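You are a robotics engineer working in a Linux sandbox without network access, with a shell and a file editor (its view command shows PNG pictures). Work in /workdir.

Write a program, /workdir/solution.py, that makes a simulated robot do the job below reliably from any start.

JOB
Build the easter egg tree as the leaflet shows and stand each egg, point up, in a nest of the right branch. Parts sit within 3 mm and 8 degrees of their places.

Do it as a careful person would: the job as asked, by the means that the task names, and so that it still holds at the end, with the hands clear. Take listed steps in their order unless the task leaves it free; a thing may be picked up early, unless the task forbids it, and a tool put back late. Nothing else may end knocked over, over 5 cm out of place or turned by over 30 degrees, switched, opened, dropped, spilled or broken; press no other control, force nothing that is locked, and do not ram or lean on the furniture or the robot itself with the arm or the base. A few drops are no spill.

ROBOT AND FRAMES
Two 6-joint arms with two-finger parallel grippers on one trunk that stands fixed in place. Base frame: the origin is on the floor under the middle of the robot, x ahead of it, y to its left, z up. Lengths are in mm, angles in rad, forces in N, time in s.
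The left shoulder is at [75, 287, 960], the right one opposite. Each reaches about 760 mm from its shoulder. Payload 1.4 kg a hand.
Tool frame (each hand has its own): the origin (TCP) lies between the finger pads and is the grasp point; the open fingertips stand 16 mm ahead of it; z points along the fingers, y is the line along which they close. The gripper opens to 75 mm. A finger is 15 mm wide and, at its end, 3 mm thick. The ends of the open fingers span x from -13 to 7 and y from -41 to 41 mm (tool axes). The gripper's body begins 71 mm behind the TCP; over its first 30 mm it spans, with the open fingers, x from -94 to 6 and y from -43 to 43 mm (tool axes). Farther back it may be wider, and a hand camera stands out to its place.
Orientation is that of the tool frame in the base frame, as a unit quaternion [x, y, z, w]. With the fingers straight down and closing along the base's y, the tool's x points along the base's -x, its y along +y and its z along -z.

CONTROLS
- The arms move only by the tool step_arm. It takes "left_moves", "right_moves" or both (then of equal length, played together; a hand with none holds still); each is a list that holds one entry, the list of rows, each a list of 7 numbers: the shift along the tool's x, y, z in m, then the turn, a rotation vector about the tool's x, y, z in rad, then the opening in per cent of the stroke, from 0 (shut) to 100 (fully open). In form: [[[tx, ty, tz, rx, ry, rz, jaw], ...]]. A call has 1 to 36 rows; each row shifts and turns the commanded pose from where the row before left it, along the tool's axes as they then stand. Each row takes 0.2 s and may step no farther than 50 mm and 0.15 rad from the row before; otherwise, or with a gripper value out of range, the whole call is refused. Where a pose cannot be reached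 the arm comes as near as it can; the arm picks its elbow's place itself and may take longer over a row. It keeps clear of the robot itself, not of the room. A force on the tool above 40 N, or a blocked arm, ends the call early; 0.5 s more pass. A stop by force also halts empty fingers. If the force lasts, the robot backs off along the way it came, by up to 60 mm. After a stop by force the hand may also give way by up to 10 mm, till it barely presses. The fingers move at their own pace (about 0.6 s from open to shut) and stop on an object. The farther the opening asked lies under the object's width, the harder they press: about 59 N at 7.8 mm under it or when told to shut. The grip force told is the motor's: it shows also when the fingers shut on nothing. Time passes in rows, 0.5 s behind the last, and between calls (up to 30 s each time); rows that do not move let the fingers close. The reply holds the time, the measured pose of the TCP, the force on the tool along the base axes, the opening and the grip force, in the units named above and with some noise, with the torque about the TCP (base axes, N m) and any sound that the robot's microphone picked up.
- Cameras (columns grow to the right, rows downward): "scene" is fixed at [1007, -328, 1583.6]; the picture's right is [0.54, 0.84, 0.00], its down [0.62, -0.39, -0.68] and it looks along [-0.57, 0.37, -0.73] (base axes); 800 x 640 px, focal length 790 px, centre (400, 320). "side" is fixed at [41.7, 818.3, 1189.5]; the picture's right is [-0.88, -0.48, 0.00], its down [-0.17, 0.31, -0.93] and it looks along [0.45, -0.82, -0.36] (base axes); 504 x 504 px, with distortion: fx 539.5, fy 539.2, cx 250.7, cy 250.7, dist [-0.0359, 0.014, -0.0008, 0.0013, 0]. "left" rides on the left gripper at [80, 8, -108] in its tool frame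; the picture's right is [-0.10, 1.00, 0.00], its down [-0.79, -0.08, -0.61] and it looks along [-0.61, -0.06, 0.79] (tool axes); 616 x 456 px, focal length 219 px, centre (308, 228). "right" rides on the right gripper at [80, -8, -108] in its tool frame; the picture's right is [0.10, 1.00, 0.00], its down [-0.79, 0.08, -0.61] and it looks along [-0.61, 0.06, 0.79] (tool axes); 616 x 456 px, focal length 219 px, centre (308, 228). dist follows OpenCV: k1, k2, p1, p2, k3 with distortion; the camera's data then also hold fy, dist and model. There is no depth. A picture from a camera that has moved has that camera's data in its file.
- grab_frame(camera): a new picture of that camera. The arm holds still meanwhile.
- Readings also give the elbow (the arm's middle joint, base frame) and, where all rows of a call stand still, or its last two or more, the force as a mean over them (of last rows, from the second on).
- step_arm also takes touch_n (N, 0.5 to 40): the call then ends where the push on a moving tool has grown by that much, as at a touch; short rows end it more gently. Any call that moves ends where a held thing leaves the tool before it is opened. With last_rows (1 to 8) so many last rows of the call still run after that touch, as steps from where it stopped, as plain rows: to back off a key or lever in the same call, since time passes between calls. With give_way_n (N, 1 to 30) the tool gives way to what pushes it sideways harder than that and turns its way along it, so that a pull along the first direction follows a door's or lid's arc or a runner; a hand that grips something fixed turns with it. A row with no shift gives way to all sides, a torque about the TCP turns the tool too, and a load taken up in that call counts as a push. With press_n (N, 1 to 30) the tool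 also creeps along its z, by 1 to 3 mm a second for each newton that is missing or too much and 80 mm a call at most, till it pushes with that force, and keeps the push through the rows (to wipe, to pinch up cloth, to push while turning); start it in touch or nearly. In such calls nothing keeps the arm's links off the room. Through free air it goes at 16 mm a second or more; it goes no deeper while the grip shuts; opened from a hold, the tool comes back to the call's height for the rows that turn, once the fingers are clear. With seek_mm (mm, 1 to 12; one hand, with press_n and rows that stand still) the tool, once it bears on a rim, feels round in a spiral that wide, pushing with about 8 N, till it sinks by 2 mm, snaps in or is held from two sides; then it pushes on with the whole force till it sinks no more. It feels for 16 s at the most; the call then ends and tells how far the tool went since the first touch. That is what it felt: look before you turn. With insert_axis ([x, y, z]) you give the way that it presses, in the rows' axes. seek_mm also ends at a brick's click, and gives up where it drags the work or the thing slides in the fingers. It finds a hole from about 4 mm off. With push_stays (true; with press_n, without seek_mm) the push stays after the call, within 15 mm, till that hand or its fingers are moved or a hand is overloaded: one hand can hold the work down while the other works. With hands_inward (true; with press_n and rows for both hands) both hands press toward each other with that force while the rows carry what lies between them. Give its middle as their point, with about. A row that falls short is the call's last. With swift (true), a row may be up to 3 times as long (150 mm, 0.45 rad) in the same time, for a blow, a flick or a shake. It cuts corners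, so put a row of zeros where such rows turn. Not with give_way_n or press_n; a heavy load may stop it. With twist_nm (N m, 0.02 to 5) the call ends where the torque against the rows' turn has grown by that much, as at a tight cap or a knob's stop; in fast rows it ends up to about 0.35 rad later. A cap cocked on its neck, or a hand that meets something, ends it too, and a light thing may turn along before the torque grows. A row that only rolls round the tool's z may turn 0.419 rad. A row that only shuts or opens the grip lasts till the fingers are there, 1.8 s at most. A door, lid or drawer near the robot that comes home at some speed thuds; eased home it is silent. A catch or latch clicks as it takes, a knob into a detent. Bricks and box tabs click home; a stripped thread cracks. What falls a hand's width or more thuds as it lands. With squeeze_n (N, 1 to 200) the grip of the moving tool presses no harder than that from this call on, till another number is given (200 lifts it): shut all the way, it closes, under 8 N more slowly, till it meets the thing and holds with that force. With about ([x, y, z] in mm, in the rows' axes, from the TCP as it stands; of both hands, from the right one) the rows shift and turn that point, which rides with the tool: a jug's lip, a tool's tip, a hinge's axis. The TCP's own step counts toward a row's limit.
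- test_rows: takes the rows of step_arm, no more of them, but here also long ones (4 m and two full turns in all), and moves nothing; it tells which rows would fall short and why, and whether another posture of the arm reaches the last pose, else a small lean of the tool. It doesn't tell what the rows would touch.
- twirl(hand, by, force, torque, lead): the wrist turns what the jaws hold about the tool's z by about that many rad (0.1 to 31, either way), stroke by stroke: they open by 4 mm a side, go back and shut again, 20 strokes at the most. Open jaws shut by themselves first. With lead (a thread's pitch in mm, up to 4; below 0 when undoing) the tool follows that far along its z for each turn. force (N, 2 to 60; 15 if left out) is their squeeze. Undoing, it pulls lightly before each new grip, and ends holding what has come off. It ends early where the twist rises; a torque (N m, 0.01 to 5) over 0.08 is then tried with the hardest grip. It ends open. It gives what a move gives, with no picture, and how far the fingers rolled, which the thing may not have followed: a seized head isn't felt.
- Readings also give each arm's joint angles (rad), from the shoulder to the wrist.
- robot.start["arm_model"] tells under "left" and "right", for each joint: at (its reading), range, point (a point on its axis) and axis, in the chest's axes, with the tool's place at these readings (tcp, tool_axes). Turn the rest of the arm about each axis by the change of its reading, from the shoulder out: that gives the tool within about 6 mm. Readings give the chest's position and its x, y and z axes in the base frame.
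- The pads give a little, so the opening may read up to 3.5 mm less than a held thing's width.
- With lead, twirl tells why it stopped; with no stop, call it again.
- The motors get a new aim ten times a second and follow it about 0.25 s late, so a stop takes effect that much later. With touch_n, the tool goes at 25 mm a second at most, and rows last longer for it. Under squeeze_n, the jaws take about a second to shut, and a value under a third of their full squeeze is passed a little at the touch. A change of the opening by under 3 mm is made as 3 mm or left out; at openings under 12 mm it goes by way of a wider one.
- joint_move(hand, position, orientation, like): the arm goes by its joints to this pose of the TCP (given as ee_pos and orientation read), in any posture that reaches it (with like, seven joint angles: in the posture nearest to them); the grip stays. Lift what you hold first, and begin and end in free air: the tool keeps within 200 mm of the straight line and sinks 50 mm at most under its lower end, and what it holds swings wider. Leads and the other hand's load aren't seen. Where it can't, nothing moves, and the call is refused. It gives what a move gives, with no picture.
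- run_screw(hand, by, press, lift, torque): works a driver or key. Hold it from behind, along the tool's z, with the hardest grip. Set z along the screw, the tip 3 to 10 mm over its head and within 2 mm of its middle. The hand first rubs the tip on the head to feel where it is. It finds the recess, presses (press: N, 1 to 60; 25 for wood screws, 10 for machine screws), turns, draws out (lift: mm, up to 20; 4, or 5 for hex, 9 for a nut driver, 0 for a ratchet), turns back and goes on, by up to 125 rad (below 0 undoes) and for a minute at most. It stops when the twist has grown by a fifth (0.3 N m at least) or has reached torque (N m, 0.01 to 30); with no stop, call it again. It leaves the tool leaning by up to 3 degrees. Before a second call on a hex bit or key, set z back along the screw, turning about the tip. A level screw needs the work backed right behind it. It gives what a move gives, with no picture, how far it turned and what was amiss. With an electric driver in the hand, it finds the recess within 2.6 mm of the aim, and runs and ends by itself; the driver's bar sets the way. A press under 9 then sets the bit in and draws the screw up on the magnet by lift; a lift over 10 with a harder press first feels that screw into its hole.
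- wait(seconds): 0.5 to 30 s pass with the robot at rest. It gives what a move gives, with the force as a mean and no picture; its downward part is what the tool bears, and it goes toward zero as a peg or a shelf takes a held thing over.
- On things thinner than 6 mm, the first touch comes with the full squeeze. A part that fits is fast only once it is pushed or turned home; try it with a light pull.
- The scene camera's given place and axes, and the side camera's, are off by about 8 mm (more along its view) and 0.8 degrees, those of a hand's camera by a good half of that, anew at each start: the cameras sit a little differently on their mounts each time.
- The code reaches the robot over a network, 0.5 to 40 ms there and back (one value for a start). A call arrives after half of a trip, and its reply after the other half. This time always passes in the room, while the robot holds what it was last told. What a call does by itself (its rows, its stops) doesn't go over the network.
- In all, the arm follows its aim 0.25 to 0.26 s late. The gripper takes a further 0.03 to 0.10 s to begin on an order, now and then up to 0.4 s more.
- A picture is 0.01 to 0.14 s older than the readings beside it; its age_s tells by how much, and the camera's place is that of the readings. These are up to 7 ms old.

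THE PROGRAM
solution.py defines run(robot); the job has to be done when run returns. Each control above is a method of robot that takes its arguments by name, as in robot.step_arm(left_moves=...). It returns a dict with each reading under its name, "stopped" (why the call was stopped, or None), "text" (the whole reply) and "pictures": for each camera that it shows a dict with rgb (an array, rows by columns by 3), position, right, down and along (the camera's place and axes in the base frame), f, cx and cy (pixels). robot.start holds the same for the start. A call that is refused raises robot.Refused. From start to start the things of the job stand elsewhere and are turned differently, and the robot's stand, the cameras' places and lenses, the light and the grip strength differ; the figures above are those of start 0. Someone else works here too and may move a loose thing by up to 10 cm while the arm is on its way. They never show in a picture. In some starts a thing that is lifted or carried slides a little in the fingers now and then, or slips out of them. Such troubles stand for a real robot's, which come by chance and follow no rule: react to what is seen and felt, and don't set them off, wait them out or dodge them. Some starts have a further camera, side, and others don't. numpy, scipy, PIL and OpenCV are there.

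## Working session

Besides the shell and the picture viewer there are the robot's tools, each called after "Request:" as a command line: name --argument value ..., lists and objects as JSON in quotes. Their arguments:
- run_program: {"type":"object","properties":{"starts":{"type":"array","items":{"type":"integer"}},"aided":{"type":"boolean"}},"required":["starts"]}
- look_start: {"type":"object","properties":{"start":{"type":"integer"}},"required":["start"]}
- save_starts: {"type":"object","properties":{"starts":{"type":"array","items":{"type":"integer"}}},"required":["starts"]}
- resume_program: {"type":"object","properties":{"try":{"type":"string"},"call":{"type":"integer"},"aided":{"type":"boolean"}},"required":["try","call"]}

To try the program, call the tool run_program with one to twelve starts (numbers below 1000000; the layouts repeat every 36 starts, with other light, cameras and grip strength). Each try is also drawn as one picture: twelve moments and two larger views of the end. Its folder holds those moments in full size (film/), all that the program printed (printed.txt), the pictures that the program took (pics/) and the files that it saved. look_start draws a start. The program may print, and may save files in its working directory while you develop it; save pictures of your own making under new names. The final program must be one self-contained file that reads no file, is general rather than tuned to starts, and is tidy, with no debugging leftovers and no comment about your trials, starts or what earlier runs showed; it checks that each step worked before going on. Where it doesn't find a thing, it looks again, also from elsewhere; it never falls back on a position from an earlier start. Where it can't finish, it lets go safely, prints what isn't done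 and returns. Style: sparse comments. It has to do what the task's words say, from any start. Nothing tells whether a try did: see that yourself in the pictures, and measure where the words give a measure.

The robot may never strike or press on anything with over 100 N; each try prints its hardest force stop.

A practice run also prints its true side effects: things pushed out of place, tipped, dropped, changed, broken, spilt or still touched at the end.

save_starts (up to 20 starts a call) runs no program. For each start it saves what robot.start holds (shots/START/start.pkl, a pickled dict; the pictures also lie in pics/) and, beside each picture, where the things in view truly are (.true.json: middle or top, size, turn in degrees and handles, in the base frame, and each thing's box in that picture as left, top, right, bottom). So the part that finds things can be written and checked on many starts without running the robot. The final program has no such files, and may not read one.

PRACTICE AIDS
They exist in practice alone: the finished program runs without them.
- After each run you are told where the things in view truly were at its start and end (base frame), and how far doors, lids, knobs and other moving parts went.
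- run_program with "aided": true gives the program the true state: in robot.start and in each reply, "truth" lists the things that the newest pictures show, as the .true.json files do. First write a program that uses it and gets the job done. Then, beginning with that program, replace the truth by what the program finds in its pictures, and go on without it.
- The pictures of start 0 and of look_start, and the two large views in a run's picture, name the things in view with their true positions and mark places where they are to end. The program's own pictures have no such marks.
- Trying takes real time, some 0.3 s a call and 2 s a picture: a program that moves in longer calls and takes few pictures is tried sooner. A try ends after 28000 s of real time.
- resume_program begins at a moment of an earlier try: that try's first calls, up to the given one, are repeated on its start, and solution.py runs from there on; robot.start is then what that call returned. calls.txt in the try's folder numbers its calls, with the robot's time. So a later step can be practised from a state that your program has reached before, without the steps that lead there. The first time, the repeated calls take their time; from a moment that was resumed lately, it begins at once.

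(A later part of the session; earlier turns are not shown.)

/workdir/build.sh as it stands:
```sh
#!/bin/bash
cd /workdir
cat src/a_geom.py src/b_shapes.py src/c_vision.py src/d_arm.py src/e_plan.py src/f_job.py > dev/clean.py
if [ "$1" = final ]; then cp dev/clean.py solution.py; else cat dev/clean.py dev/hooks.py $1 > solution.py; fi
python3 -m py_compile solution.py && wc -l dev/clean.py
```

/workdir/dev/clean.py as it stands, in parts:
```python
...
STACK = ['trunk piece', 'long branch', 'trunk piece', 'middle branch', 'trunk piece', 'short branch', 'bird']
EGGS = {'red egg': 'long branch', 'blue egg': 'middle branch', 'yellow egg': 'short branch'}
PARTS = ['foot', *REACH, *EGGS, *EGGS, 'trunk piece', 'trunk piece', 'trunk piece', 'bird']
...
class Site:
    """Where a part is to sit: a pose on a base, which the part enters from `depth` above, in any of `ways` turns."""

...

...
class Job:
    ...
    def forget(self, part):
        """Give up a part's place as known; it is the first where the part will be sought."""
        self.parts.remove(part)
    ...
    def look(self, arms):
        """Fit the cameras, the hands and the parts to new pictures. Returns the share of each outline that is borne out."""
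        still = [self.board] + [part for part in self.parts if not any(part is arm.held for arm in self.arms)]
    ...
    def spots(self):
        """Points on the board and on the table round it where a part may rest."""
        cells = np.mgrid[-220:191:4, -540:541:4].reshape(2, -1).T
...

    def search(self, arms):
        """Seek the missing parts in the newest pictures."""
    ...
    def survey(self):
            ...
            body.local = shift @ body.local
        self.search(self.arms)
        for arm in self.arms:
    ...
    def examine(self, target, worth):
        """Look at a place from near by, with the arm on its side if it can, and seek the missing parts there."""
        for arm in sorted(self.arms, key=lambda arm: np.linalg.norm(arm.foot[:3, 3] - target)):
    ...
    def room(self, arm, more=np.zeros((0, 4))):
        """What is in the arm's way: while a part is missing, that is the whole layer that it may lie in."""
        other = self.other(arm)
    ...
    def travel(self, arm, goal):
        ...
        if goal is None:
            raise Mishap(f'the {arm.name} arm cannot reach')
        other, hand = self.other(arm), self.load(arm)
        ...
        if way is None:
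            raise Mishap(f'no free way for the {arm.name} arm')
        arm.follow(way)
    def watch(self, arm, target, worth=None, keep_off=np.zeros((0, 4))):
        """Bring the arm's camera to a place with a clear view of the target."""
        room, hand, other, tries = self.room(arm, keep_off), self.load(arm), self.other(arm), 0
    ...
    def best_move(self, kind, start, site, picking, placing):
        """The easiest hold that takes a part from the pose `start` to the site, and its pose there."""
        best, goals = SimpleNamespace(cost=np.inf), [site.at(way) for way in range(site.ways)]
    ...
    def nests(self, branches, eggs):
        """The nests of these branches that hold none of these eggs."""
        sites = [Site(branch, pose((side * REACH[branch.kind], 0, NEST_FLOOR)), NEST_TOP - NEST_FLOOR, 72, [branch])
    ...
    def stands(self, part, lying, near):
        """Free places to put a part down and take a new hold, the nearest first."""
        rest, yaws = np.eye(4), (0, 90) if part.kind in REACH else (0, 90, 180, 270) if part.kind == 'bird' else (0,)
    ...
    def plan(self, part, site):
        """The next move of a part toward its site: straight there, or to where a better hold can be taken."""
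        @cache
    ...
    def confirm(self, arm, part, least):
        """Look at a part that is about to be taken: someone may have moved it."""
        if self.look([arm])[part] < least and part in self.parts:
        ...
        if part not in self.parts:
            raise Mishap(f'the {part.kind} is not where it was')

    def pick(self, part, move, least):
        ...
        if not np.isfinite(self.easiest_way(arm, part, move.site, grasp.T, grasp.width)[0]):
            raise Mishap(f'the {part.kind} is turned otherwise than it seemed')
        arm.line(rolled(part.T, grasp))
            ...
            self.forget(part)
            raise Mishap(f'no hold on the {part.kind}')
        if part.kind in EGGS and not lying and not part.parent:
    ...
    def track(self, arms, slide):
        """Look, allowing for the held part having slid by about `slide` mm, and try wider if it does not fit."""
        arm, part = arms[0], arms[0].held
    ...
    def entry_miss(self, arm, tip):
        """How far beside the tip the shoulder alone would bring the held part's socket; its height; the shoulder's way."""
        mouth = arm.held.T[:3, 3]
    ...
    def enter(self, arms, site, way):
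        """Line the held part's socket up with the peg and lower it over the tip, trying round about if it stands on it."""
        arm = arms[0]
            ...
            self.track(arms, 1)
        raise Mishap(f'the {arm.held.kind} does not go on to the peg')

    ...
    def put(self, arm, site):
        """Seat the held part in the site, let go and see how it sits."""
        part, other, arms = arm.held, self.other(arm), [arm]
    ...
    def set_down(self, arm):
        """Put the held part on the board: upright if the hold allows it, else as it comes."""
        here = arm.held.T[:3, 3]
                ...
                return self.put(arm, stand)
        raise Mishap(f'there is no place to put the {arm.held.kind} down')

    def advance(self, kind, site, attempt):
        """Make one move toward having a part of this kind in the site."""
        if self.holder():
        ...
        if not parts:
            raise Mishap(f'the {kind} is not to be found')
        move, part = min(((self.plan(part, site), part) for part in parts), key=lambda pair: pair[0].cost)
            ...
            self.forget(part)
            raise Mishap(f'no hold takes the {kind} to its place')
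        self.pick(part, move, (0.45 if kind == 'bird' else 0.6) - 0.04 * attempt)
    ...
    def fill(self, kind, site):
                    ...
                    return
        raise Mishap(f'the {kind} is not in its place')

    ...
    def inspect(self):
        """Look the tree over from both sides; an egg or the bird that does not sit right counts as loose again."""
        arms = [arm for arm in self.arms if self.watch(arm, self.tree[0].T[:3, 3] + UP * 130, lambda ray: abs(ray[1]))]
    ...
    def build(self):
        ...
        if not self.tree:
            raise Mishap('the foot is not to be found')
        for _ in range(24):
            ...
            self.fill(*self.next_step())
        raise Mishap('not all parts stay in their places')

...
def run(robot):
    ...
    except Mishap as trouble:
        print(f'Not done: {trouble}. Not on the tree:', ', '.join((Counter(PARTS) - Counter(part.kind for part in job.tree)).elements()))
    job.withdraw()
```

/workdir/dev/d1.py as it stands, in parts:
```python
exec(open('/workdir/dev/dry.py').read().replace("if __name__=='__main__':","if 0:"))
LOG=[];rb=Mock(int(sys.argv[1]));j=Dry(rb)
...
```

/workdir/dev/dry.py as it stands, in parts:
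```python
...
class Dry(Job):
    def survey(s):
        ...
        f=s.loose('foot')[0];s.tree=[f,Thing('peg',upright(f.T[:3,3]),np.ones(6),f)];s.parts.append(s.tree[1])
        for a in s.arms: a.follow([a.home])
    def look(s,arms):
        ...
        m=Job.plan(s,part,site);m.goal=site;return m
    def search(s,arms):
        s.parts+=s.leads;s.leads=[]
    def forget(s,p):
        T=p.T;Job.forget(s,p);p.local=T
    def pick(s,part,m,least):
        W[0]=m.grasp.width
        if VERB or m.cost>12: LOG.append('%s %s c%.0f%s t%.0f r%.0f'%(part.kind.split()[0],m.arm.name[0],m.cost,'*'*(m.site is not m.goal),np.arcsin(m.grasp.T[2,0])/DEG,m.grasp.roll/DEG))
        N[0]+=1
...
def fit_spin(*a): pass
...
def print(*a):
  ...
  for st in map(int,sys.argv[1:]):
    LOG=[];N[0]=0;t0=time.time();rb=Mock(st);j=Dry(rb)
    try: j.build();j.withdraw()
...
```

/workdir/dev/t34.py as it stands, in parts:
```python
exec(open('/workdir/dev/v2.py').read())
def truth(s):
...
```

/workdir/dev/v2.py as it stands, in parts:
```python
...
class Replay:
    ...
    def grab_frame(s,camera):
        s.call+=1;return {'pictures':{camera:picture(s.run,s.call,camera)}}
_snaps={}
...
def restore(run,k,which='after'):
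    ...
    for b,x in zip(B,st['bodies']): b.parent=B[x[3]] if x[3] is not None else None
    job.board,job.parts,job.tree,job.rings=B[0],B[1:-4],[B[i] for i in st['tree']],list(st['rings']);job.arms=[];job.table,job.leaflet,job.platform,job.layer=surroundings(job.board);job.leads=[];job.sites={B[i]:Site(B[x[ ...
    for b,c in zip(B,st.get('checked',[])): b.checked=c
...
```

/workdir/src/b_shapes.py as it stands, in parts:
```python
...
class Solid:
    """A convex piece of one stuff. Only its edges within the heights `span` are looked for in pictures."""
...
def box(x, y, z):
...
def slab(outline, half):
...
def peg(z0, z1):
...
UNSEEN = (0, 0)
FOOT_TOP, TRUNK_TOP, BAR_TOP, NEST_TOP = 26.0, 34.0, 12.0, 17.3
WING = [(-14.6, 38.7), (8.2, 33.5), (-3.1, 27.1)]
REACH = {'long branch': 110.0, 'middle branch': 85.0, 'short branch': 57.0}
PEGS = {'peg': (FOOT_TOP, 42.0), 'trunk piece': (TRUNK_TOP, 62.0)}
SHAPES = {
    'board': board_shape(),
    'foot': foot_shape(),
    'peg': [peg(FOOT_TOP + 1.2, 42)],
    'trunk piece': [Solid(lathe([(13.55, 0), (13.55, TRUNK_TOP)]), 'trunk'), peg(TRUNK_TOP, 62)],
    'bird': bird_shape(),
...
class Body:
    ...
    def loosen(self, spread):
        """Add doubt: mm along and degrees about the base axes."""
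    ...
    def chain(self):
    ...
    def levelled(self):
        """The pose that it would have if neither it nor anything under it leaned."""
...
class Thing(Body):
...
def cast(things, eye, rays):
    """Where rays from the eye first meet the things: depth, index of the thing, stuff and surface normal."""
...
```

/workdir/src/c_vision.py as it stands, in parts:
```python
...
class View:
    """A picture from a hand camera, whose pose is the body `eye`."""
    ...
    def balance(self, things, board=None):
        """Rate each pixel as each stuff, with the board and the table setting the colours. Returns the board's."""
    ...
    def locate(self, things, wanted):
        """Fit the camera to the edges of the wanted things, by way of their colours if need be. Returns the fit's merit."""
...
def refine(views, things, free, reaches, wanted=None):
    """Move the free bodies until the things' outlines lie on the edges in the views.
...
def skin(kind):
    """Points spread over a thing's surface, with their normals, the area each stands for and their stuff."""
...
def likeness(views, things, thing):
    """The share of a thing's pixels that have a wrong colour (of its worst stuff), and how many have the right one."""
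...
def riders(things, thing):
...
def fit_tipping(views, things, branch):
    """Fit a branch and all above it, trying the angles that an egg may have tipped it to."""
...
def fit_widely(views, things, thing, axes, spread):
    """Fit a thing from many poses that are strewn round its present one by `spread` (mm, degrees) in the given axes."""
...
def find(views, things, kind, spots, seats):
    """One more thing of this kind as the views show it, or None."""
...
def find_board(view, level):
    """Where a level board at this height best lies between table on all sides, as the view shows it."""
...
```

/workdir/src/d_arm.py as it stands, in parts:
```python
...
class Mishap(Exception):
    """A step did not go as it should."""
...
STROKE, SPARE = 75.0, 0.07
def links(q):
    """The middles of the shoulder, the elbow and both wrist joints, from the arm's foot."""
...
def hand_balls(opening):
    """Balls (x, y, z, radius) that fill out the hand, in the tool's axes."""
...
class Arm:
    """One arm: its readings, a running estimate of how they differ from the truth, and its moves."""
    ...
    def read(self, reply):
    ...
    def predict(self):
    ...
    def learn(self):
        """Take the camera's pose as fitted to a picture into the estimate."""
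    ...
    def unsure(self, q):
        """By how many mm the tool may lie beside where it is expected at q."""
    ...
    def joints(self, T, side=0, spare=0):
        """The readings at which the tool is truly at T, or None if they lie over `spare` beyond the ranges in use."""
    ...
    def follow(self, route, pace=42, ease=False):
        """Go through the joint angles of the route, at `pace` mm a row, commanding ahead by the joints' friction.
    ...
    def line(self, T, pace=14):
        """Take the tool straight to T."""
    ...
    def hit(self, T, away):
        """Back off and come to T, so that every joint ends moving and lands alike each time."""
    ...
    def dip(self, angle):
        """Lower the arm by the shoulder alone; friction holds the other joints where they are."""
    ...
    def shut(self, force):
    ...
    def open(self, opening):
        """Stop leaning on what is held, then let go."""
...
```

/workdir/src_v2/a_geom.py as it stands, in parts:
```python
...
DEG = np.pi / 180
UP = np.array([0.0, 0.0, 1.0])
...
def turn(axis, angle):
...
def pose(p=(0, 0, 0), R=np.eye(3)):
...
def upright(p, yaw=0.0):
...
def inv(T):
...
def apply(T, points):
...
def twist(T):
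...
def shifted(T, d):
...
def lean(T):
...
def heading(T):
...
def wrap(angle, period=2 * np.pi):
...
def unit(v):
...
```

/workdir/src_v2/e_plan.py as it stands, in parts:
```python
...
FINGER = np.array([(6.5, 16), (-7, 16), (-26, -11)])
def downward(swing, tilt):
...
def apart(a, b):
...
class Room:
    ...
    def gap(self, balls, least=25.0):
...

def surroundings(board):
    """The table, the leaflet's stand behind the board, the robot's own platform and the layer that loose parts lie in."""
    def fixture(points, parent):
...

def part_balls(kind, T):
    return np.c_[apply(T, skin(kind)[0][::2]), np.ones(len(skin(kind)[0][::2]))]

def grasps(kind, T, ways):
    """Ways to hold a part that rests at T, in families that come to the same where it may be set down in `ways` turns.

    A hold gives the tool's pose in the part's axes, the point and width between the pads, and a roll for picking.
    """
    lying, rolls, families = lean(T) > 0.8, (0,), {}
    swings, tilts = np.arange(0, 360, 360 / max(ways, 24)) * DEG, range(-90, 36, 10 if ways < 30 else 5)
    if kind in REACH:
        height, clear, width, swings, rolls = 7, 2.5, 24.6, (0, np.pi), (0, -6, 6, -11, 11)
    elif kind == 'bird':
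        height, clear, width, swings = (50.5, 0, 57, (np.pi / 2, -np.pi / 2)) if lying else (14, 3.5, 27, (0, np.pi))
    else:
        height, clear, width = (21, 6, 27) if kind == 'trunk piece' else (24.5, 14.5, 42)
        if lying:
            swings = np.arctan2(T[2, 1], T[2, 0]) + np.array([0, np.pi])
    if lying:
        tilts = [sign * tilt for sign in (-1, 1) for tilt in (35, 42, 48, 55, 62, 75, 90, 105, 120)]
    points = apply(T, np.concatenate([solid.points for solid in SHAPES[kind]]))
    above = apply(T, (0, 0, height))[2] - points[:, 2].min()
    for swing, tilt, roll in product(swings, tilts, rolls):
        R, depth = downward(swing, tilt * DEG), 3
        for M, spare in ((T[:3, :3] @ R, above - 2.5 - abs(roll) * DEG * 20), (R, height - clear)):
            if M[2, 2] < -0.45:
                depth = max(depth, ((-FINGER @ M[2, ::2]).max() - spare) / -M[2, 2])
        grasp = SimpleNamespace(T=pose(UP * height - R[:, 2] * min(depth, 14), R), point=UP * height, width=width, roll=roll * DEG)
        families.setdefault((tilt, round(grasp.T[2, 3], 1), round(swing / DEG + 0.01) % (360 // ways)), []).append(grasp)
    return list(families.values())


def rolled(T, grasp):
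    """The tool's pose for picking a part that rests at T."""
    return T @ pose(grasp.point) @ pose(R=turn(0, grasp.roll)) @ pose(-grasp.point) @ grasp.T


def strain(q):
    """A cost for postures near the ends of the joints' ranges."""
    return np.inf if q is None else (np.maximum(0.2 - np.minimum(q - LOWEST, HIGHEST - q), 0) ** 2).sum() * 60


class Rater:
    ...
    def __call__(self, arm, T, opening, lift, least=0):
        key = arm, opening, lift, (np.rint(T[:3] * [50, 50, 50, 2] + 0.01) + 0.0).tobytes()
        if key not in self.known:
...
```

```bash
cd /workdir && python3 - <<'EOF'
p='src/e_plan.py';s=open(p).read()
def sub(a,b,cnt=1):
    global s
    assert a in s,a
    s=s.replace(a,b,cnt)
i,j=s.index('def surroundings(board):'),s.index('def part_balls(')
s=s[:i]+'''def fixture(points, parent, stuff='grip'):
    thing = Thing('fixture', np.eye(4), np.ones(6))
    thing.parent, thing.solids = parent, [Solid(points, stuff, UNSEEN)]
    return thing


'''+s[j:]
i,j=s.index('def grasps(kind'),s.index('def strain(q)')
s=s[:i]+'''def grasps(kind, T, ways):
    """Ways to hold a part that rests at T, in families that come to the same where it may be set down in `ways` turns.

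    A hold gives the tool's pose in the part's axes and the point and width between the pads; a rough one is unfit for pegs.
    """
    lying, families = lean(T) > 0.8, {}
    swings, tilts = np.arange(0, 360, 360 / max(ways, 24)), range(-90, 36, 10 if ways < 30 else 5)
    if lying:
        swings = np.arctan2(T[2, 1], T[2, 0]) / DEG + np.array([0, 180])
        tilts = [sign * tilt for sign in (-1, 1) for tilt in (35, 42, 48, 55, 62, 75, 90, 105, 120)]
    # The point between the pads, the height that the fingertips stay above, the width, roughness, swings and tilts.
    if kind in REACH:
        holds = [((0, 0, 7), 2.5, 24.6, False, (0, 180), tilts)]
        holds += [((x, 0, 9), 2.5, 45.8, True, (30, 150, 210, 330), (-20, -35, -50)) for x in (-REACH[kind], REACH[kind])]
    elif kind == 'bird':
        holds = [((0, 0, 50.5), 0, 58, True, (90, 270), tilts) if lying else ((0, 0, 37), 27, 14.8, False, (0, 180), tilts)]
    elif kind == 'trunk piece':
        holds = [((0, 0, 21 if lying else 24), 6, 27, False, swings, tilts)]
    else:
        holds = [((0, 0, 24.5), 14.5, 42, False, swings, tilts)]
    bottom = apply(T, np.concatenate([solid.points for solid in SHAPES[kind]]))[:, 2].min()
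    for point, clear, width, rough, swings, tilts in holds:
        for swing, tilt in product(swings, tilts):
            R, depth = downward(swing * DEG, tilt * DEG), 3
            for M, spare in ((T[:3, :3] @ R, apply(T, point)[2] - bottom - 2.5), (R, point[2] - clear)):
                if M[2, 2] < -0.45:
                    depth = max(depth, ((-FINGER @ M[2, ::2]).max() - spare) / -M[2, 2])
            grasp = SimpleNamespace(T=pose(point - R[:, 2] * min(depth, 14), R), point=point, width=width, rough=rough)
            turns = (swing + 0.01) * ways // 360
            families.setdefault(rounded(upright((0, 0, 0), -turns * 2 * np.pi / ways) @ grasp.T), []).append(grasp)
    return list(families.values())


def rounded(T):
    return (np.rint(T[:3] * [50, 50, 50, 2] + 0.01) + 0.0).tobytes()


'''+s[j:]
sub("key = arm, opening, lift, (np.rint(T[:3] * [50, 50, 50, 2] + 0.01) + 0.0).tobytes()","key = arm, opening, lift, rounded(T)")
open(p,'w').write(s)
EOF
cat > src/f_job.py <<'EOF'


# ---------------------------------------------------------------- the job

BOARD_LEVEL, NEST_FLOOR = 752.0, 4.0
STACK = ['trunk piece', 'long branch', 'trunk piece', 'middle branch', 'trunk piece', 'short branch', 'bird']
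EGGS = {'red egg': 'long branch', 'blue egg': 'middle branch', 'yellow egg': 'short branch'}
PARTS = ['foot', *REACH, *EGGS, *EGGS, 'trunk piece', 'trunk piece', 'trunk piece', 'bird']
SYMMETRY = {'trunk piece': 4, 'bird': 1, **dict.fromkeys(REACH, 2)}
HOVER, SLACK = 32, 10


def opening_for(grasp):
    return min(grasp.width + 18, STROKE)


def middle(part):
    return apply(part.T, skin(part.kind)[0].mean(0))


class Site:
    """Where a part is to sit: a pose on a base, which the part enters from `depth` above, in any of `ways` turns."""

    def __init__(self, base, local, depth, ways, supports):
        self.base, self.local, self.depth, self.ways, self.supports = base, local, depth, ways, supports
        self.lift = depth + (12 if base.kind in REACH else 22)

    def level(self, way=0, up=0):
        return self.base.levelled() @ self.local @ upright(UP * up, way * 2 * np.pi / self.ways)

    def at(self, way=0, up=0):
        """The part's pose: plumb, but where the site is while the tree leans."""
        return shifted(self.level(way, up), ((self.base.T - self.base.levelled()) @ self.local)[:3, 3])

    def offset(self, part):
        return inv(self.base.T @ self.local) @ part.T

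    def near(self, part):
        centre = skin(part.kind)[0].mean(0)
        return np.linalg.norm(apply(self.offset(part), centre) - centre) < 22

    def holds(self, part, lenience=1.0):
        """An egg has to stand straight; any other part is straight once it is down on its peg."""
        off, (far, leaning) = self.offset(part), (3.5, 5.5) if part.kind in EGGS else (5, 9)
        return (np.linalg.norm(apply(off, UP * 15) - UP * 15) < far * lenience and lean(off) < leaning * DEG * lenience
                and abs(wrap(heading(off), 2 * np.pi / self.ways)) < 7 * DEG * lenience)

    def seat(self, part):
        """Take a part to sit as its peg allows."""
        off = self.offset(part)
        T = self.base.T @ self.local @ upright((*np.clip(off[:2, 3], -1, 1), 0), heading(off))
        part.put(T, (0.5, 0.5, 0.15, 0.2, 0.2, 1.5), self.supports[-1])


class Job:
    def __init__(self, robot):
        self.robot, self.arms = robot, [Arm(robot, 'left'), Arm(robot, 'right')]
        self.board = Thing('board', upright((450, 0, BOARD_LEVEL)), np.ones(6))
        self.furnish()
        self.parts, self.tree, self.sites, self.rings, self.leads, self.views = [], [], {}, [], [], []

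    def furnish(self):
        """The table, the leaflet's stand behind the board, the robot's own platform and the layer that loose parts lie in."""
        self.table = fixture(box((-260, 600), (-900, 900), (-60, -12)), self.board)
        self.apron = fixture(box((-185, 185), (-410, 410), (-14, -12)), self.board, 'table')
        self.leaflet = fixture(slab([(195, -12), (330, 255), (600, 255), (600, -12)], 450), self.board)
        self.platform = fixture(box((-300, 188), (-418, 418), (808, 884)), None)
        self.layer = fixture(box((-230, 200), (-550, 550), (0, 58)), self.board)

    @property
    def things(self):
        return [self.board, self.apron, self.platform] + self.parts + [arm.hand for arm in self.arms]

    @property
    def stack(self):
        """The parts that are threaded on the foot's peg and on each other, from the bottom up."""
        return [part for part in self.tree[2:] if part.kind not in EGGS]

    def other(self, arm):
        return self.arms[arm is self.arms[0]]

    def holder(self):
        return next((arm for arm in self.arms if arm.held), None)

    def loose(self, kind):
        return [part for part in self.parts if part.kind == kind and part not in self.tree]

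    def missing(self):
        return list((Counter(PARTS) - Counter(part.kind for part in self.parts)).elements())

    def forget(self, part):
        """Give up a part's place as known; it is the first where the part will be sought."""
        self.parts.remove(part)
        self.tree = [other for other in self.tree if other is not part]
        self.leads.append(part)
        part.put(part.T if part.parent in self.tree else shifted(part.T, UP * (BOARD_LEVEL + 20 - middle(part)[2])), np.ones(6))
        for arm in self.arms:
            arm.held = None if arm.held is part else arm.held

    # Looking

    def snap(self, arms):
        return [View(self.robot.grab_frame(camera=arm.name)['pictures'][arm.name], arm.eye) for arm in arms]

    def sight(self, arms, unsteady):
        """Take pictures and keep those whose camera can be fitted to the steady things. Returns their arms."""
        steady = [thing for thing in self.things if thing not in unsteady and thing.parent not in [arm.eye for arm in self.arms]]
        self.views = []
        for arm, view in zip(arms, self.snap(arms)):
            arm.tone = view.balance(self.things, arm.tone)
            if view.locate(self.things, steady) > -0.25:
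                arm.eye.cov, arm.eye.rest = arm.spread, arm.expected
                self.views.append(view)
            else:
                arm.predict()
        return [arm for arm in arms if arm.eye in [view.eye for view in self.views]]

    def adjust(self, arms):
        wanted = self.parts + [arm.hand for arm in arms]
        return refine(self.views, self.things, [arm.eye for arm in arms] + wanted, (7, 4, 2.5, 1.5), [self.board] + wanted)

    def look(self, arms):
        """Fit the cameras, the hands and the parts to new pictures. Returns the share of each outline that is borne out."""
        tipping = self.stack if len(self.stack) == len(STACK) else []
        arms = self.sight(arms, riders(self.parts, tipping[0]) if tipping else [])
        if not arms:
            return Counter()
        for part in self.parts:
            tips, turns = 0.8 * (part in tipping), 0.3 * (part.kind not in EGGS and part not in self.tree[:2])
            part.loosen((0.2, 0.2, 0.1 * tips, tips, tips, turns))
        seen = self.adjust(arms)
        for branch in tipping[1::2]:
            if seen[branch][0] > 40 and seen[branch][1] < 0.6:
                fit_tipping(self.views, self.things, branch)
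                seen = refine(self.views, self.things, riders(self.parts, tipping[0]), (4, 2.5, 1.5), self.parts)
        for arm in arms:
            arm.learn()
        return Counter({thing: share for thing, (_, share) in seen.items()})

    def spots(self):
        """Points on the board and on the table round it where a part may rest."""
        cells = np.mgrid[-220:191:4, -540:541:4].reshape(2, -1).T
        return apply(self.board.T, np.c_[cells, np.where((abs(cells) < (150, 370)).all(1), 0, -12)])

    def search(self, arms):
        """Seek the missing parts in the newest pictures, on the board, on the table and on the tree."""
        for kind in self.missing() if self.views else ():
            due, site = self.next_step() if self.tree else (None, None)
            sites = self.nests(REACH, self.parts) if kind in EGGS else [site] * (kind == due)
            part = find(self.views, self.things, kind, self.spots(), [site.at() for site in sites])
            if not part:
                continue
            self.parts.append(part)
            for site in filter(lambda site: site.near(part), sites):
                part.put(part.T, (2, 2, 2, 5, 5, 10), site.supports[-1])
            if kind == 'foot':
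                part.put(upright(part.T[:3, 3], heading(self.board.T)), (3, 3, 0.1, 0.1, 0.1, 0.1))
                self.tree = [part, Thing('peg', part.T, (0.3, 0.3, 0.1, 0.1, 0.1, 1.5), part)]
                self.parts.append(self.tree[1])
            refine(self.views, self.things, [view.eye for view in self.views] + self.parts, (5, 3, 1.5))
            if kind == 'trunk piece':
                fit_spin(self.views, self.things, part)
        self.leads = [lead for lead in self.leads if lead.kind in self.missing()]

    def review(self, arms):
        """Give up the parts that the newest pictures show to be gone, and seek them there."""
        for part in [part for part in self.parts if part not in self.tree[:2] + self.stack[:len(STACK) - 1]]:
            if likeness(self.views, self.things, part)[0] > 0.45 and not any(part is arm.held for arm in self.arms):
                self.forget(part)
        self.search(arms)

    def survey(self):
        for arm in self.arms:
            arm.follow([arm.home])
        told, self.views = np.array([arm.eye.T[:3, 3] for arm in self.arms]), self.snap(self.arms)
        for arm, view in zip(self.arms, self.views):
            T, arm.tone = find_board(view, BOARD_LEVEL)
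            if arm is self.arms[0]:
                self.board.local = T
            arm.eye.local = self.board.T @ inv(T) @ arm.eye.T
            arm.eye.loosen((15, 15, 0, 0, 0, 2))
            view.balance(self.things, arm.tone)
            refine([view], self.things, [arm.eye], (30, 20, 12, 6, 3, 2), [self.board])
            arm.tone = view.balance(self.things, arm.tone)
            refine([view], self.things, [arm.hand], (16, 10, 5, 2), [arm.hand])
        # Lay the scene where both cameras are nearest to their readings.
        seen = np.array([arm.eye.T[:3, 3] for arm in self.arms])
        yaw = np.angle(complex(*(told[0] - told[1])[:2]) / complex(*(seen[0] - seen[1])[:2]))
        shift = upright(told.mean(0) * (1, 1, 0), yaw) @ pose(-seen.mean(0) * (1, 1, 0))
        for body in [self.board] + [arm.eye for arm in self.arms]:
            body.local = shift @ body.local
        self.search(self.arms)
        for arm in self.arms:
            arm.learn()
        for y in (225, -250):
            self.examine(apply(self.board.T, (0, y, 20)), lambda ray: abs(ray[1]) + 0.2)

    def examine(self, target, worth):
        """Look at a place from near by, with the arm on its side if it can, and seek the missing parts there."""
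        for arm in sorted(self.arms, key=lambda arm: np.linalg.norm(arm.foot[:3, 3] - target)):
            if self.watch(arm, target, worth):
                self.look([arm])
                return self.review([arm])

    def seek(self, kinds):
        """Look where the missing parts were last, then at one place after another, until none of these kinds is missing."""
        for lead in list(self.leads):
            if lead in self.leads:
                self.leads.remove(lead)
                along, side = lead.T[:3, 0], lead.T[:3, 1]
                self.examine(middle(lead), lambda ray: abs(ray @ side) if lead.kind == 'bird' else -ray[2] * (1.2 - abs(ray @ along)))
        for axis, (x, y) in product((0, 1), [(0, -280), (0, 0), (0, 280), (-120, -120), (-120, 120), (0, -420), (0, 420)]):
            if set(kinds) & set(self.missing()):
                self.examine(apply(self.board.T, (x, y, 20)), lambda ray: abs(ray[axis]) + 0.2)

    # Moving

    def load(self, arm):
        hand = hand_balls(round(max(arm.opening, arm.jaw)))
        return np.r_[hand, part_balls(arm.held.kind, inv(arm.hand.T) @ arm.held.T)] if arm.held else hand

    def obstacles(self, but):
        return [self.board, self.table, self.leaflet, self.platform] + [part for part in self.parts if part is not but]

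    def room(self, arm, more=np.zeros((0, 4))):
        """What is in the arm's way: while a part is missing, that is the whole layer that it may lie in."""
        other = self.other(arm)
        balls = np.r_[other.balls(other.q, self.load(other)), more] + (0, 0, 0, 12)
        return Room(self.obstacles(arm.held) + [self.layer] * bool(self.missing()), balls)

    def way(self, arm, goal):
        """A free way to a posture; the other arm is parked if it bars it."""
        if goal is None:
            raise Mishap(f'the {arm.name} arm cannot reach')
        other, hand = self.other(arm), self.load(arm)
        barred = apart(self.room(arm).balls, arm.balls(goal, hand)).min() < 15
        way = None if barred else route(arm, goal, self.room(arm), hand, 200)
        if way is None and abs(other.q - other.park).max() > 0.1:
            aside = route(other, other.park, self.room(other), self.load(other), 1500)
            if aside:
                other.follow(aside)
        way = way or route(arm, goal, self.room(arm), hand, 1500)
        if way is None:
            raise Mishap(f'no free way for the {arm.name} arm')
        return way

    def travel(self, arm, T):
        """Take the tool to T; where the arm is unsure of its place, look before the last stretch."""
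        way = self.way(arm, arm.joints(T, 0, SPARE))
        far = [i for i, q in enumerate(way) if np.linalg.norm((arm.tool(q) - T)[:3, 3]) > 55]
        if far and arm.unsure(way[-1]) > 5:
            arm.follow(way[:far[-1] + 1])
            self.look([arm])
            way = self.way(arm, arm.joints(T, 0, SPARE))
        arm.follow(way)

    def watch(self, arm, target, worth=None, keep_off=np.zeros((0, 4))):
        """Bring the arm's camera to a place with a clear view of the target."""
        room, hand, other, tries = self.room(arm, keep_off), self.load(arm), self.other(arm), 0
        points = target + np.array(box((-12, 12), (-12, 12), (-10, 14)))
        for q in vantages(arm, target, worth):
            if room.gap(arm.balls(q, hand)) < 22:
                continue
            fingers = Thing('hand', arm.tool(q), np.ones(6))
            fingers.solids, eye = arm.hand.solids, (fingers.T @ arm.mount)[:3, 3]
            depth = cast(self.parts + [self.platform, other.hand, fingers], eye, unit(points - eye))[0]
            if (depth < np.linalg.norm(points - eye, axis=1) - 45).sum() > 1:
                continue
            way, tries = route(arm, q, self.room(arm), hand, 150), tries + 1
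            if way:
                arm.follow(way)
            if way or tries == 4:
                return bool(way)
        return False

    # Choosing holds

    def best_move(self, kind, start, site, picking, placing):
        """The easiest hold that takes a part from the pose `start` to the site, and its pose there."""
        best, goals = SimpleNamespace(cost=np.inf), [site.at(way) for way in range(site.ways)]
        for arm, family in product(self.arms, grasps(kind, start, site.ways)):
            if family[0].rough and site.base.kind in PEGS:
                continue
            tools = [goal @ family[0].T for goal in goals]
            costs = [placing(arm, tool, family[0].width + SLACK, site.lift) for tool in tools]
            for grasp in family if min(costs) < best.cost else ():
                cost = min(costs) + picking(arm, start @ grasp.T, opening_for(grasp), HOVER) + 3 * grasp.rough
                if cost < best.cost:
                    best = SimpleNamespace(cost=cost, arm=arm, grasp=grasp, site=site, end=tools[np.argmin(costs)] @ inv(grasp.T))
        return best

    def nests(self, branches, eggs):
        """The nests of these branches that hold none of these eggs."""
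        sites = [Site(branch, pose((side * REACH[branch.kind], 0, NEST_FLOOR)), NEST_TOP - NEST_FLOOR, 72, [branch])
                 for branch in self.tree if branch.kind in branches for side in (-1, 1)]
        return [site for site in sites if not any(site.near(egg) for egg in eggs if egg.kind in EGGS)]

    def stands(self, part, lying, near):
        """Free places to put a part down and take a new hold, the nearest first."""
        rest, yaws = np.eye(4), (0, 90) if part.kind in REACH else range(0, 360, 45) if part.kind == 'bird' else (0,)
        if lying:
            rest, yaws = upright((0, 0, 0), -np.arctan2(part.T[1, 2], part.T[0, 2])) @ pose(R=part.T[:3, :3]), range(0, 360, 45)
            points = apply(rest, skin(part.kind)[0])
            rest = shifted(rest, -np.r_[points.mean(0)[:2], points[:, 2].min()])
        in_ring = part.kind in EGGS and not lying
        places = self.rings if in_ring else [(x, y, 0) for x in (-100, -30, 40, 105) for y in range(-330, 331, 55)]
        room, found = Room([thing for thing in self.parts if thing is not part]), []
        for p, yaw in product(sorted(places, key=lambda p: np.linalg.norm(apply(self.board.T, p) - near)), yaws):
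            local = upright(p, yaw * DEG) @ rest
            on_board = part_balls(part.kind, local)[:, :3]
            ringed = not in_ring and self.rings and cdist(self.rings, on_board).min() < 35
            if (abs(on_board[:, :2]) < (140, 360)).all() and not ringed and room.gap(part_balls(part.kind, self.board.T @ local)) > 14:
                ways = 1 if lying or part.kind == 'bird' else 2 if part.kind in REACH else 24
                found.append(Site(self.board, local, 8 * in_ring, ways, []))
        return found

    def rater(self, part, supports):
        return Rater(self.obstacles(part), [self.board, self.table, *supports])

    def plan(self, part, site):
        """The next move of a part toward its site: straight there, or to where a better hold can be taken."""
        @cache
        def rater(*supports):
            return self.rater(part, supports)

        def move(start, supports, goal):
            return self.best_move(part.kind, start, goal, rater(*supports), rater(*goal.supports))

        def via(best, stands, enough, onward):
            for i, stand in enumerate(stands):
                if best.cost < enough + 12 * i / len(stands):
                    break
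                first = move(part.T, under, stand)
                if first.cost + 3 < best.cost and not (stand.near(part) and np.trace(stand.offset(part)) > 3.8):
                    first.cost += 3 + onward(first.end, stand.supports)
                    best = min(best, first, key=lambda option: option.cost)
            return best

        under, halfway, lying = part.chain()[1:3], (part.T[:3, 3] + site.base.T[:3, 3]) / 2, lean(part.T) > 0.8
        stands = self.stands(part, False, halfway)
        nests = [nest for nest in self.nests(REACH, self.parts) if not np.allclose(nest.at(), site.at())] * (part.kind in EGGS)
        best = via(move(part.T, under, site), nests + stands, 7, lambda T, on: min(move(T, on, site).cost, 12 if lying else np.inf))
        if lying and best.cost > 24:
            best = via(best, self.stands(part, True, halfway), 24, lambda T, on: 15 + min(move(T, on, goal).cost for goal in stands[:40:5]))
        return best

    # Handling

    def confirm(self, arm, part, least):
        """Look at a part that is about to be taken: someone may have moved it."""
        if self.look([arm])[part] < least:
            self.forget(part)
        self.review([arm])
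        if part not in self.parts:
            raise Mishap(f'the {part.kind} is not where it was')

    def pick(self, part, move, least):
        arm, grasp, start = move.arm, move.grasp, part.T
        planned, lying, arm.jaw = start @ grasp.T, lean(start) > 0.8, opening_for(grasp)
        self.travel(arm, shifted(planned, UP * HOVER))
        part.loosen((3, 3, 0, 0, 0, 0 if part.kind in EGGS and not lying else 5))
        self.confirm(arm, part, least)
        if part.kind == 'trunk piece':
            fit_spin(self.views, self.things, part)
        grasp = min((other for family in grasps(part.kind, part.T, move.site.ways) for other in family),
                    key=lambda other: np.linalg.norm((part.T @ other.T - planned)[:3] * (1, 1, 1, 0.005)))
        if not np.isfinite(self.easiest_way(arm, part, move.site, grasp.T, grasp.width)[0]):
            raise Mishap(f'the {part.kind} is turned otherwise than it seemed')
        arm.line(part.T @ grasp.T)
        for _ in range(4):
            self.confirm(arm, part, least - 0.15)
            off = (part.T @ grasp.T - arm.hand.T)[:3, 3]
            if abs(off @ arm.hand.T[:3, 1]) < 2 and abs(off[2]) < 1.8 and np.linalg.norm(off) < 3:
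                break
            arm.hit(part.T @ grasp.T, UP * 8)
        arm.shut(20 if part.kind in EGGS else 40)
        if not -4.5 < arm.opening - grasp.width < 3:
            arm.open(opening_for(grasp))
            self.forget(part)
            raise Mishap(f'no hold on the {part.kind}')
        if part.kind in EGGS and not lying and not part.parent:
            place = apply(inv(self.board.T), start[:3, 3]) * (1, 1, 0)
            self.rings = [ring for ring in self.rings if np.linalg.norm(ring - place) > 20] + [place]
        # The pads bring the part to the middle between them.
        tool, point = arm.hand.T, apply(part.T, grasp.point)
        part.put(shifted(part.T, -tool[:3, 1] * apply(inv(tool), point)[1]), (1, 1, 0.4, 1.5, 1.5, 3 * (part.kind not in EGGS) + 0.1))
        arm.held = part
        self.look([arm])
        part.put(part.T, (0.3, 0.3, 0.3, 1, 1, 2), arm.eye)
        arm.line(shifted(arm.hand.T, UP * HOVER))

    def tool_for(self, arm, T):
        return T @ inv(arm.held.T) @ arm.hand.T

    def track(self, arms, slide, site):
        """Look, allowing for the held part having slid by about `slide` mm, and try wider if it does not fit."""
        arm, part = arms[0], arms[0].held
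        part.loosen(np.array([1, 1, 1.5, 1.7, 1.7, 1.7]) * slide)
        if site.base.kind in PEGS:
            site.base.loosen((0.5, 0.5, 0.1, 0, 0, 0))
        if self.look(arms)[part] < (0.45 if part.kind == 'bird' else 0.6) and self.views:
            fit_widely(self.views, self.things, part, arm.hand.T[:3, :3], (5, 0.5, 6, 2, 12, 2))

    def entry_miss(self, arm, tip):
        """How far beside the tip the shoulder alone would bring the held part's socket; its height; the shoulder's way."""
        mouth = arm.held.T[:3, 3]
        arc = np.cross(arm.before[:3, :3] @ turn(2, arm.q[0])[:, 1], mouth - apply(arm.foot, links(arm.q)[0]))
        height = mouth[2] - tip[2, 3]
        return abs((mouth - arc * height / arc[2] - tip[:3, 3]) @ tip[:3, :2]).max(), height, arc / arc[2], -arc[2]

    def enter(self, arms, site, way):
        """Line the held part's socket up with the peg and lower it over the tip, trying round about if it stands on it."""
        arm = arms[0]
        for offset in [(0, 0), (0, 0), (0.9, 0.9), (-0.9, -0.9), (0.9, -0.9), (-0.9, 0.9)]:
            def tip():
                return site.at(way, site.depth) @ pose((*offset, 0))

            for attempt in range(14):
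                arm.hit(self.tool_for(arm, shifted(tip(), 3.5 * self.entry_miss(arm, tip())[2])), UP * 9)
                if self.entry_miss(arm, tip())[0] < 0.7 + 0.04 * attempt or attempt % 5 == 4:
                    self.track(arms, 0.2, site)
                    if self.entry_miss(arm, tip())[0] < 0.55 + 0.04 * attempt:
                        break
            miss, height, _, lever = self.entry_miss(arm, tip())
            if miss < 2.5:
                arm.dip((height + 5) / lever)
                for _ in range(2):
                    if self.entry_miss(arm, tip())[1] > -3:
                        arm.line(self.tool_for(arm, shifted(tip(), -7 * UP)), 5)
                if self.entry_miss(arm, tip())[1] < -3:
                    self.track(arms, 1, site)
                    if self.entry_miss(arm, tip())[1] < -2:
                        return
            arm.line(self.tool_for(arm, shifted(tip(), 10 * UP)))
            self.track(arms, 1, site)
            for thing in (arm.held, self.tree[-1]):
                if thing.kind in PEGS and self.views:
                    fit_spin(self.views, self.things, thing)
        raise Mishap(f'the {arm.held.kind} does not go on to the peg')

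    def easiest_way(self, arm, part, site, hold, width):
        rate = self.rater(part, site.supports)
        return min((rate(arm, site.at(way) @ hold, round(width + SLACK), site.lift, -2), way) for way in range(site.ways))

    def way_into(self, arm, site):
        cost, way = self.easiest_way(arm, arm.held, site, inv(arm.held.T) @ arm.hand.T, arm.opening)
        return way if np.isfinite(cost) else None

    def bring(self, arm, site):
        """Carry the held part to above the site, with the other arm's camera looking across. Returns the turn and the arms."""
        other, arms = self.other(arm), [arm]
        for _ in range(3):
            way = self.way_into(arm, site)
            if way is None:
                raise Mishap(f'the {arm.held.kind} is held awkwardly')
            tool = self.tool_for(arm, site.at(way))
            self.travel(arm, shifted(tool, UP * site.lift))
            if site.base is not self.board and len(arms) == 1:
                target = site.at(way, site.depth)[:3, 3]
                across, below = unit((target - arm.eye.T[:3, 3]) * (1, 1, 0)), arm.balls(arm.joints(tool, 0, np.inf), self.load(arm))
                arms += [other] * self.watch(other, target, lambda ray: np.linalg.norm(np.cross(ray, across)), below)
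            self.track(arms, 1.5, site)
            if arm.held.kind == 'trunk piece' and self.views:
                fit_spin(self.views, self.things, arm.held)
            slid = twist(inv(tool) @ self.tool_for(arm, site.at(way)))
            if np.linalg.norm(slid[:3]) < 8 and np.linalg.norm(slid[3:]) < 8 * DEG:
                break
        return way, arms

    def put(self, arm, site):
        """Seat the held part in the site, let go and see how it sits."""
        part, (way, arms) = arm.held, self.bring(arm, site)
        if site.base.kind in PEGS:
            arm.line(self.tool_for(arm, site.at(way, site.depth + 10)))
            self.track(arms, 0.3, site)
            self.enter(arms, site, way)
        elif site.depth:
            arm.line(self.tool_for(arm, site.at(way, site.depth)))
            self.track(arms, 0.3, site)
            for _ in range(4):
                arm.hit(self.tool_for(arm, site.at(way, 5)), UP * 8)
                if np.linalg.norm((part.T - site.at(way))[:2, 3]) < 1.2:
                    break
        for extra in (0.5, -0.5, -2):
            arm.line(self.tool_for(arm, site.level(way, extra)), 8)
            self.track(arms, 0.7, site)
            if (part.T - site.at(way))[2, 3] < 2:
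                break
        arm.open(arm.opening + SLACK)
        goal, held, arm.held = site.at(way), part.T, None
        free = bool(site.depth) or lean(goal) > 0.8
        part.put(pose(np.r_[held[:2, 3], goal[2, 3]], (held if part.kind in EGGS else goal)[:3, :3]),
                 (1, 1, 1, 2, 2, 3) if free else (2, 2, 0.1, 0.1, 0.1, 5), site.supports[-1] if site.supports else None)
        arm.line(shifted(arm.hand.T, UP * site.lift))
        if self.look(arms)[part] < 0.5 and self.views and free:
            fit_widely(self.views, self.things, part, np.eye(3), (4, 4, 8, 8, 8, 5))
        self.review(arms)

    def set_down(self, arm):
        """Put the held part on the board: upright if the hold allows it, else as it comes."""
        here = arm.held.T[:3, 3]
        for stand in self.stands(arm.held, False, here) + self.stands(arm.held, True, here):
            if self.way_into(arm, stand) is not None:
                return self.put(arm, stand)
        raise Mishap(f'there is no place to put the {arm.held.kind} down')

    def advance(self, kind, site, attempt):
        """Make one move toward having a part of this kind in the site."""
        if self.holder():
            self.track([self.holder()], 1.5, site)
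            return self.set_down(self.holder())
        if kind == 'bird' and attempt == 0:
            for bird in self.loose(kind):
                self.forget(bird)
        self.seek([] if self.loose(kind) else [kind])
        parts = [part for part in self.loose(kind) if site.near(part)] or self.loose(kind)
        if not parts:
            raise Mishap(f'the {kind} is not to be found')
        if site.holds(parts[0], 1 + 0.1 * attempt):
            return
        move, part = min(((self.plan(part, site), part) for part in parts), key=lambda pair: pair[0].cost)
        if not np.isfinite(move.cost):
            self.forget(part)
            raise Mishap(f'no hold takes the {kind} to its place')
        self.pick(part, move, (0.4 if kind == 'bird' else 0.55) - 0.03 * attempt)
        self.put(move.arm, move.site)

    def fill(self, kind, site):
        for attempt in range(12):
            try:
                self.advance(kind, site, attempt)
            except Mishap as trouble:
                print(trouble)
            arm = self.holder()
            if arm and arm.opening < 8:
                self.forget(arm.held)
            for part in self.loose(kind):
                if not self.holder() and site.holds(part, 1 + 0.1 * attempt):
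                    if kind not in EGGS:
                        site.seat(part)
                    self.tree.append(part)
                    self.sites[part] = site
                    return
        raise Mishap(f'the {kind} is not in its place')

    def next_step(self):
        """The kind of part that the leaflet asks for next and its site, or no kind when all are there."""
        under = self.tree[:2] + self.stack
        if len(self.stack) < len(STACK):
            kind, owner = STACK[len(self.stack)], [part for part in under if part.kind in PEGS][-1]
            seat = PEGS[owner.kind][0] + BAR_TOP * (under[-1] is not owner)
            square = heading(inv(owner.T) @ self.board.T)
            yaw = square - wrap(square, np.pi / 2) + np.clip(wrap(square, np.pi / 2), -2.5 * DEG, 2.5 * DEG)
            yaw += np.pi / 2 * (kind in ('long branch', 'short branch'))
            return kind, Site(owner, upright(UP * seat, yaw), PEGS[owner.kind][1] - seat, SYMMETRY[kind], under[-2:])
        for kind, branch in EGGS.items():
            # The nest that is harder to reach goes first, while the other can still serve for a change of hold.
            supply = np.mean([egg.T[:3, 3] for egg in self.parts if egg.kind == kind] or [UP], 0) * (0, 1, 1)
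            for site in sorted(self.nests([branch], self.tree), key=lambda site: -np.linalg.norm(site.at()[:3, 3] - supply)):
                return kind, site
        return None, None

    def inspect(self):
        """Look the tree over from both sides; an egg or the bird that does not sit right counts as loose again."""
        arms = [arm for arm in self.arms if self.watch(arm, self.tree[0].T[:3, 3] + UP * 130, lambda ray: abs(ray[1]))]
        tops = [part for part in self.tree if part.kind in EGGS or part.kind == 'bird']
        for part in tops:
            part.loosen((0.7, 0.7, 0.7, 2, 2, 0))
        self.look(arms)
        self.review(arms)
        self.tree = [part for part in self.tree if part not in tops or self.sites[part].holds(part, 1.3)]

    def build(self):
        self.survey()
        self.seek(PARTS)
        if not self.tree:
            raise Mishap('the foot is not to be found')
        for _ in range(24):
            if not self.next_step()[0]:
                self.inspect()
            if not self.next_step()[0]:
                return
            self.fill(*self.next_step())
        raise Mishap('not all parts stay in their places')

    def withdraw(self):
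        for arm in self.arms:
            try:
                if arm.held:
                    self.set_down(arm)
                arm.follow(self.way(arm, arm.park))
            except Mishap as trouble:
                print(trouble)


def run(robot):
    job = Job(robot)
    try:
        job.build()
    except Mishap as trouble:
        print(f'Not done: {trouble}. Not on the tree:', ', '.join((Counter(PARTS) - Counter(part.kind for part in job.tree)).elements()))
    job.withdraw()
EOF
sed -i 's/def search(self, arms):/def search(self):/; s/self.search(arms)/self.search()/; s/self.search(self.arms)/self.search()/; s/def review(self, arms):/def review(self):/; s/self.review(\[arm\])/self.review()/; s/self.review(arms)/self.review()/' src/f_job.py
python3 - <<'EOF'
p='/workdir/dev/v2.py';s=open(p).read()
s=s.replace("job.table,job.leaflet,job.platform,job.layer=surroundings(job.board)","job.furnish();job.views=[]")
open(p,'w').write(s)
p='/workdir/dev/dry.py';s=open(p).read()
s=s.replace("def search(s,arms):\n        s.parts+=s.leads;s.leads=[]","def review(s):\n        s.parts+=GONE;GONE.clear();s.leads=[]")
s=s.replace("T=p.T;Job.forget(s,p);p.local=T","T=p.T;Job.forget(s,p);p.local=T;GONE.append(p)")
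s=s.replace("W=[0];","GONE=[];W=[0];")
s=s.replace(" t%.0f r%.0f'"," t%.0f%s'").replace("m.grasp.roll/DEG))","' rough'*m.grasp.rough))")
s=s.replace("LOG=[];N[0]=0;","LOG=[];GONE.clear();N[0]=0;")
s=s.replace("        for a in s.arms: a.follow([a.home])","        for a in s.arms: a.follow([a.home]);a.doubt*=0.01")
open(p,'w').write(s)
EOF
./build.sh && export OMP_NUM_THREADS=1 && (V=1 timeout 280 python3 dev/dry.py 0 15 14 & V=1 timeout 280 python3 dev/dry.py 2 16; wait)
```

```text
1690 dev/clean.py
2: picks 6 sim 210s pics 93 cpu 43s | trunk r c1 t-20 | long l c1 t-10 | trunk r c1 t-20 | middle l c1 t-10 | trunk l c1 t-10 | short l c3 t20 | !no hold takes the bird to its place | !no hold takes the bird to its place | !no hold takes the bird to its place | FAIL 'many'
0: picks 14 sim 452s pics 182 cpu 50s | trunk r c1 t-20 | long l c1 t-10 | trunk r c1 t-20 | middle l c1 t-10 | trunk l c1 t-10 | short l c1 t-20 | bird r c6* t-10 | bird r c2 t-40 | red l c4 t-35 | red r c1 t0 | watch True 351 | blue l c6 t-55 | blue r c1 t-20 | yellow l c3 t-50 | yellow r c1 t-25
15: picks 14 sim 470s pics 180 cpu 43s | trunk l c1 t0 | long l c0 t-10 | trunk l c1 t0 | middle l c0 t-10 | trunk l c2 t20 | short l c0 t-10 | bird r c7* t0 | bird l c1 t-10 | red l c1 t5 | watch True 355 | red r c2 t0 | blue l c1 t-10 | blue l c2 t-25 | yellow l c1 t-25 | yellow r c1 t-25
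14: picks 1 sim 30s pics 17 cpu 2s | trunk r c1 t-20 | !no hold takes the long branch to its place | !no hold takes the long branch to its place | !no hold takes the long branch to its place | FAIL 'many'
16: picks 4 sim 131s pics 62 cpu 86s | trunk l c1 t0 | long l c1 t-10 | trunk l c1 t-10 | middle l c0 t-10 | !no hold takes the trunk piece to its place | !no hold takes the trunk piece to its place | !no hold takes the trunk piece to its place | FAIL 'many'
```

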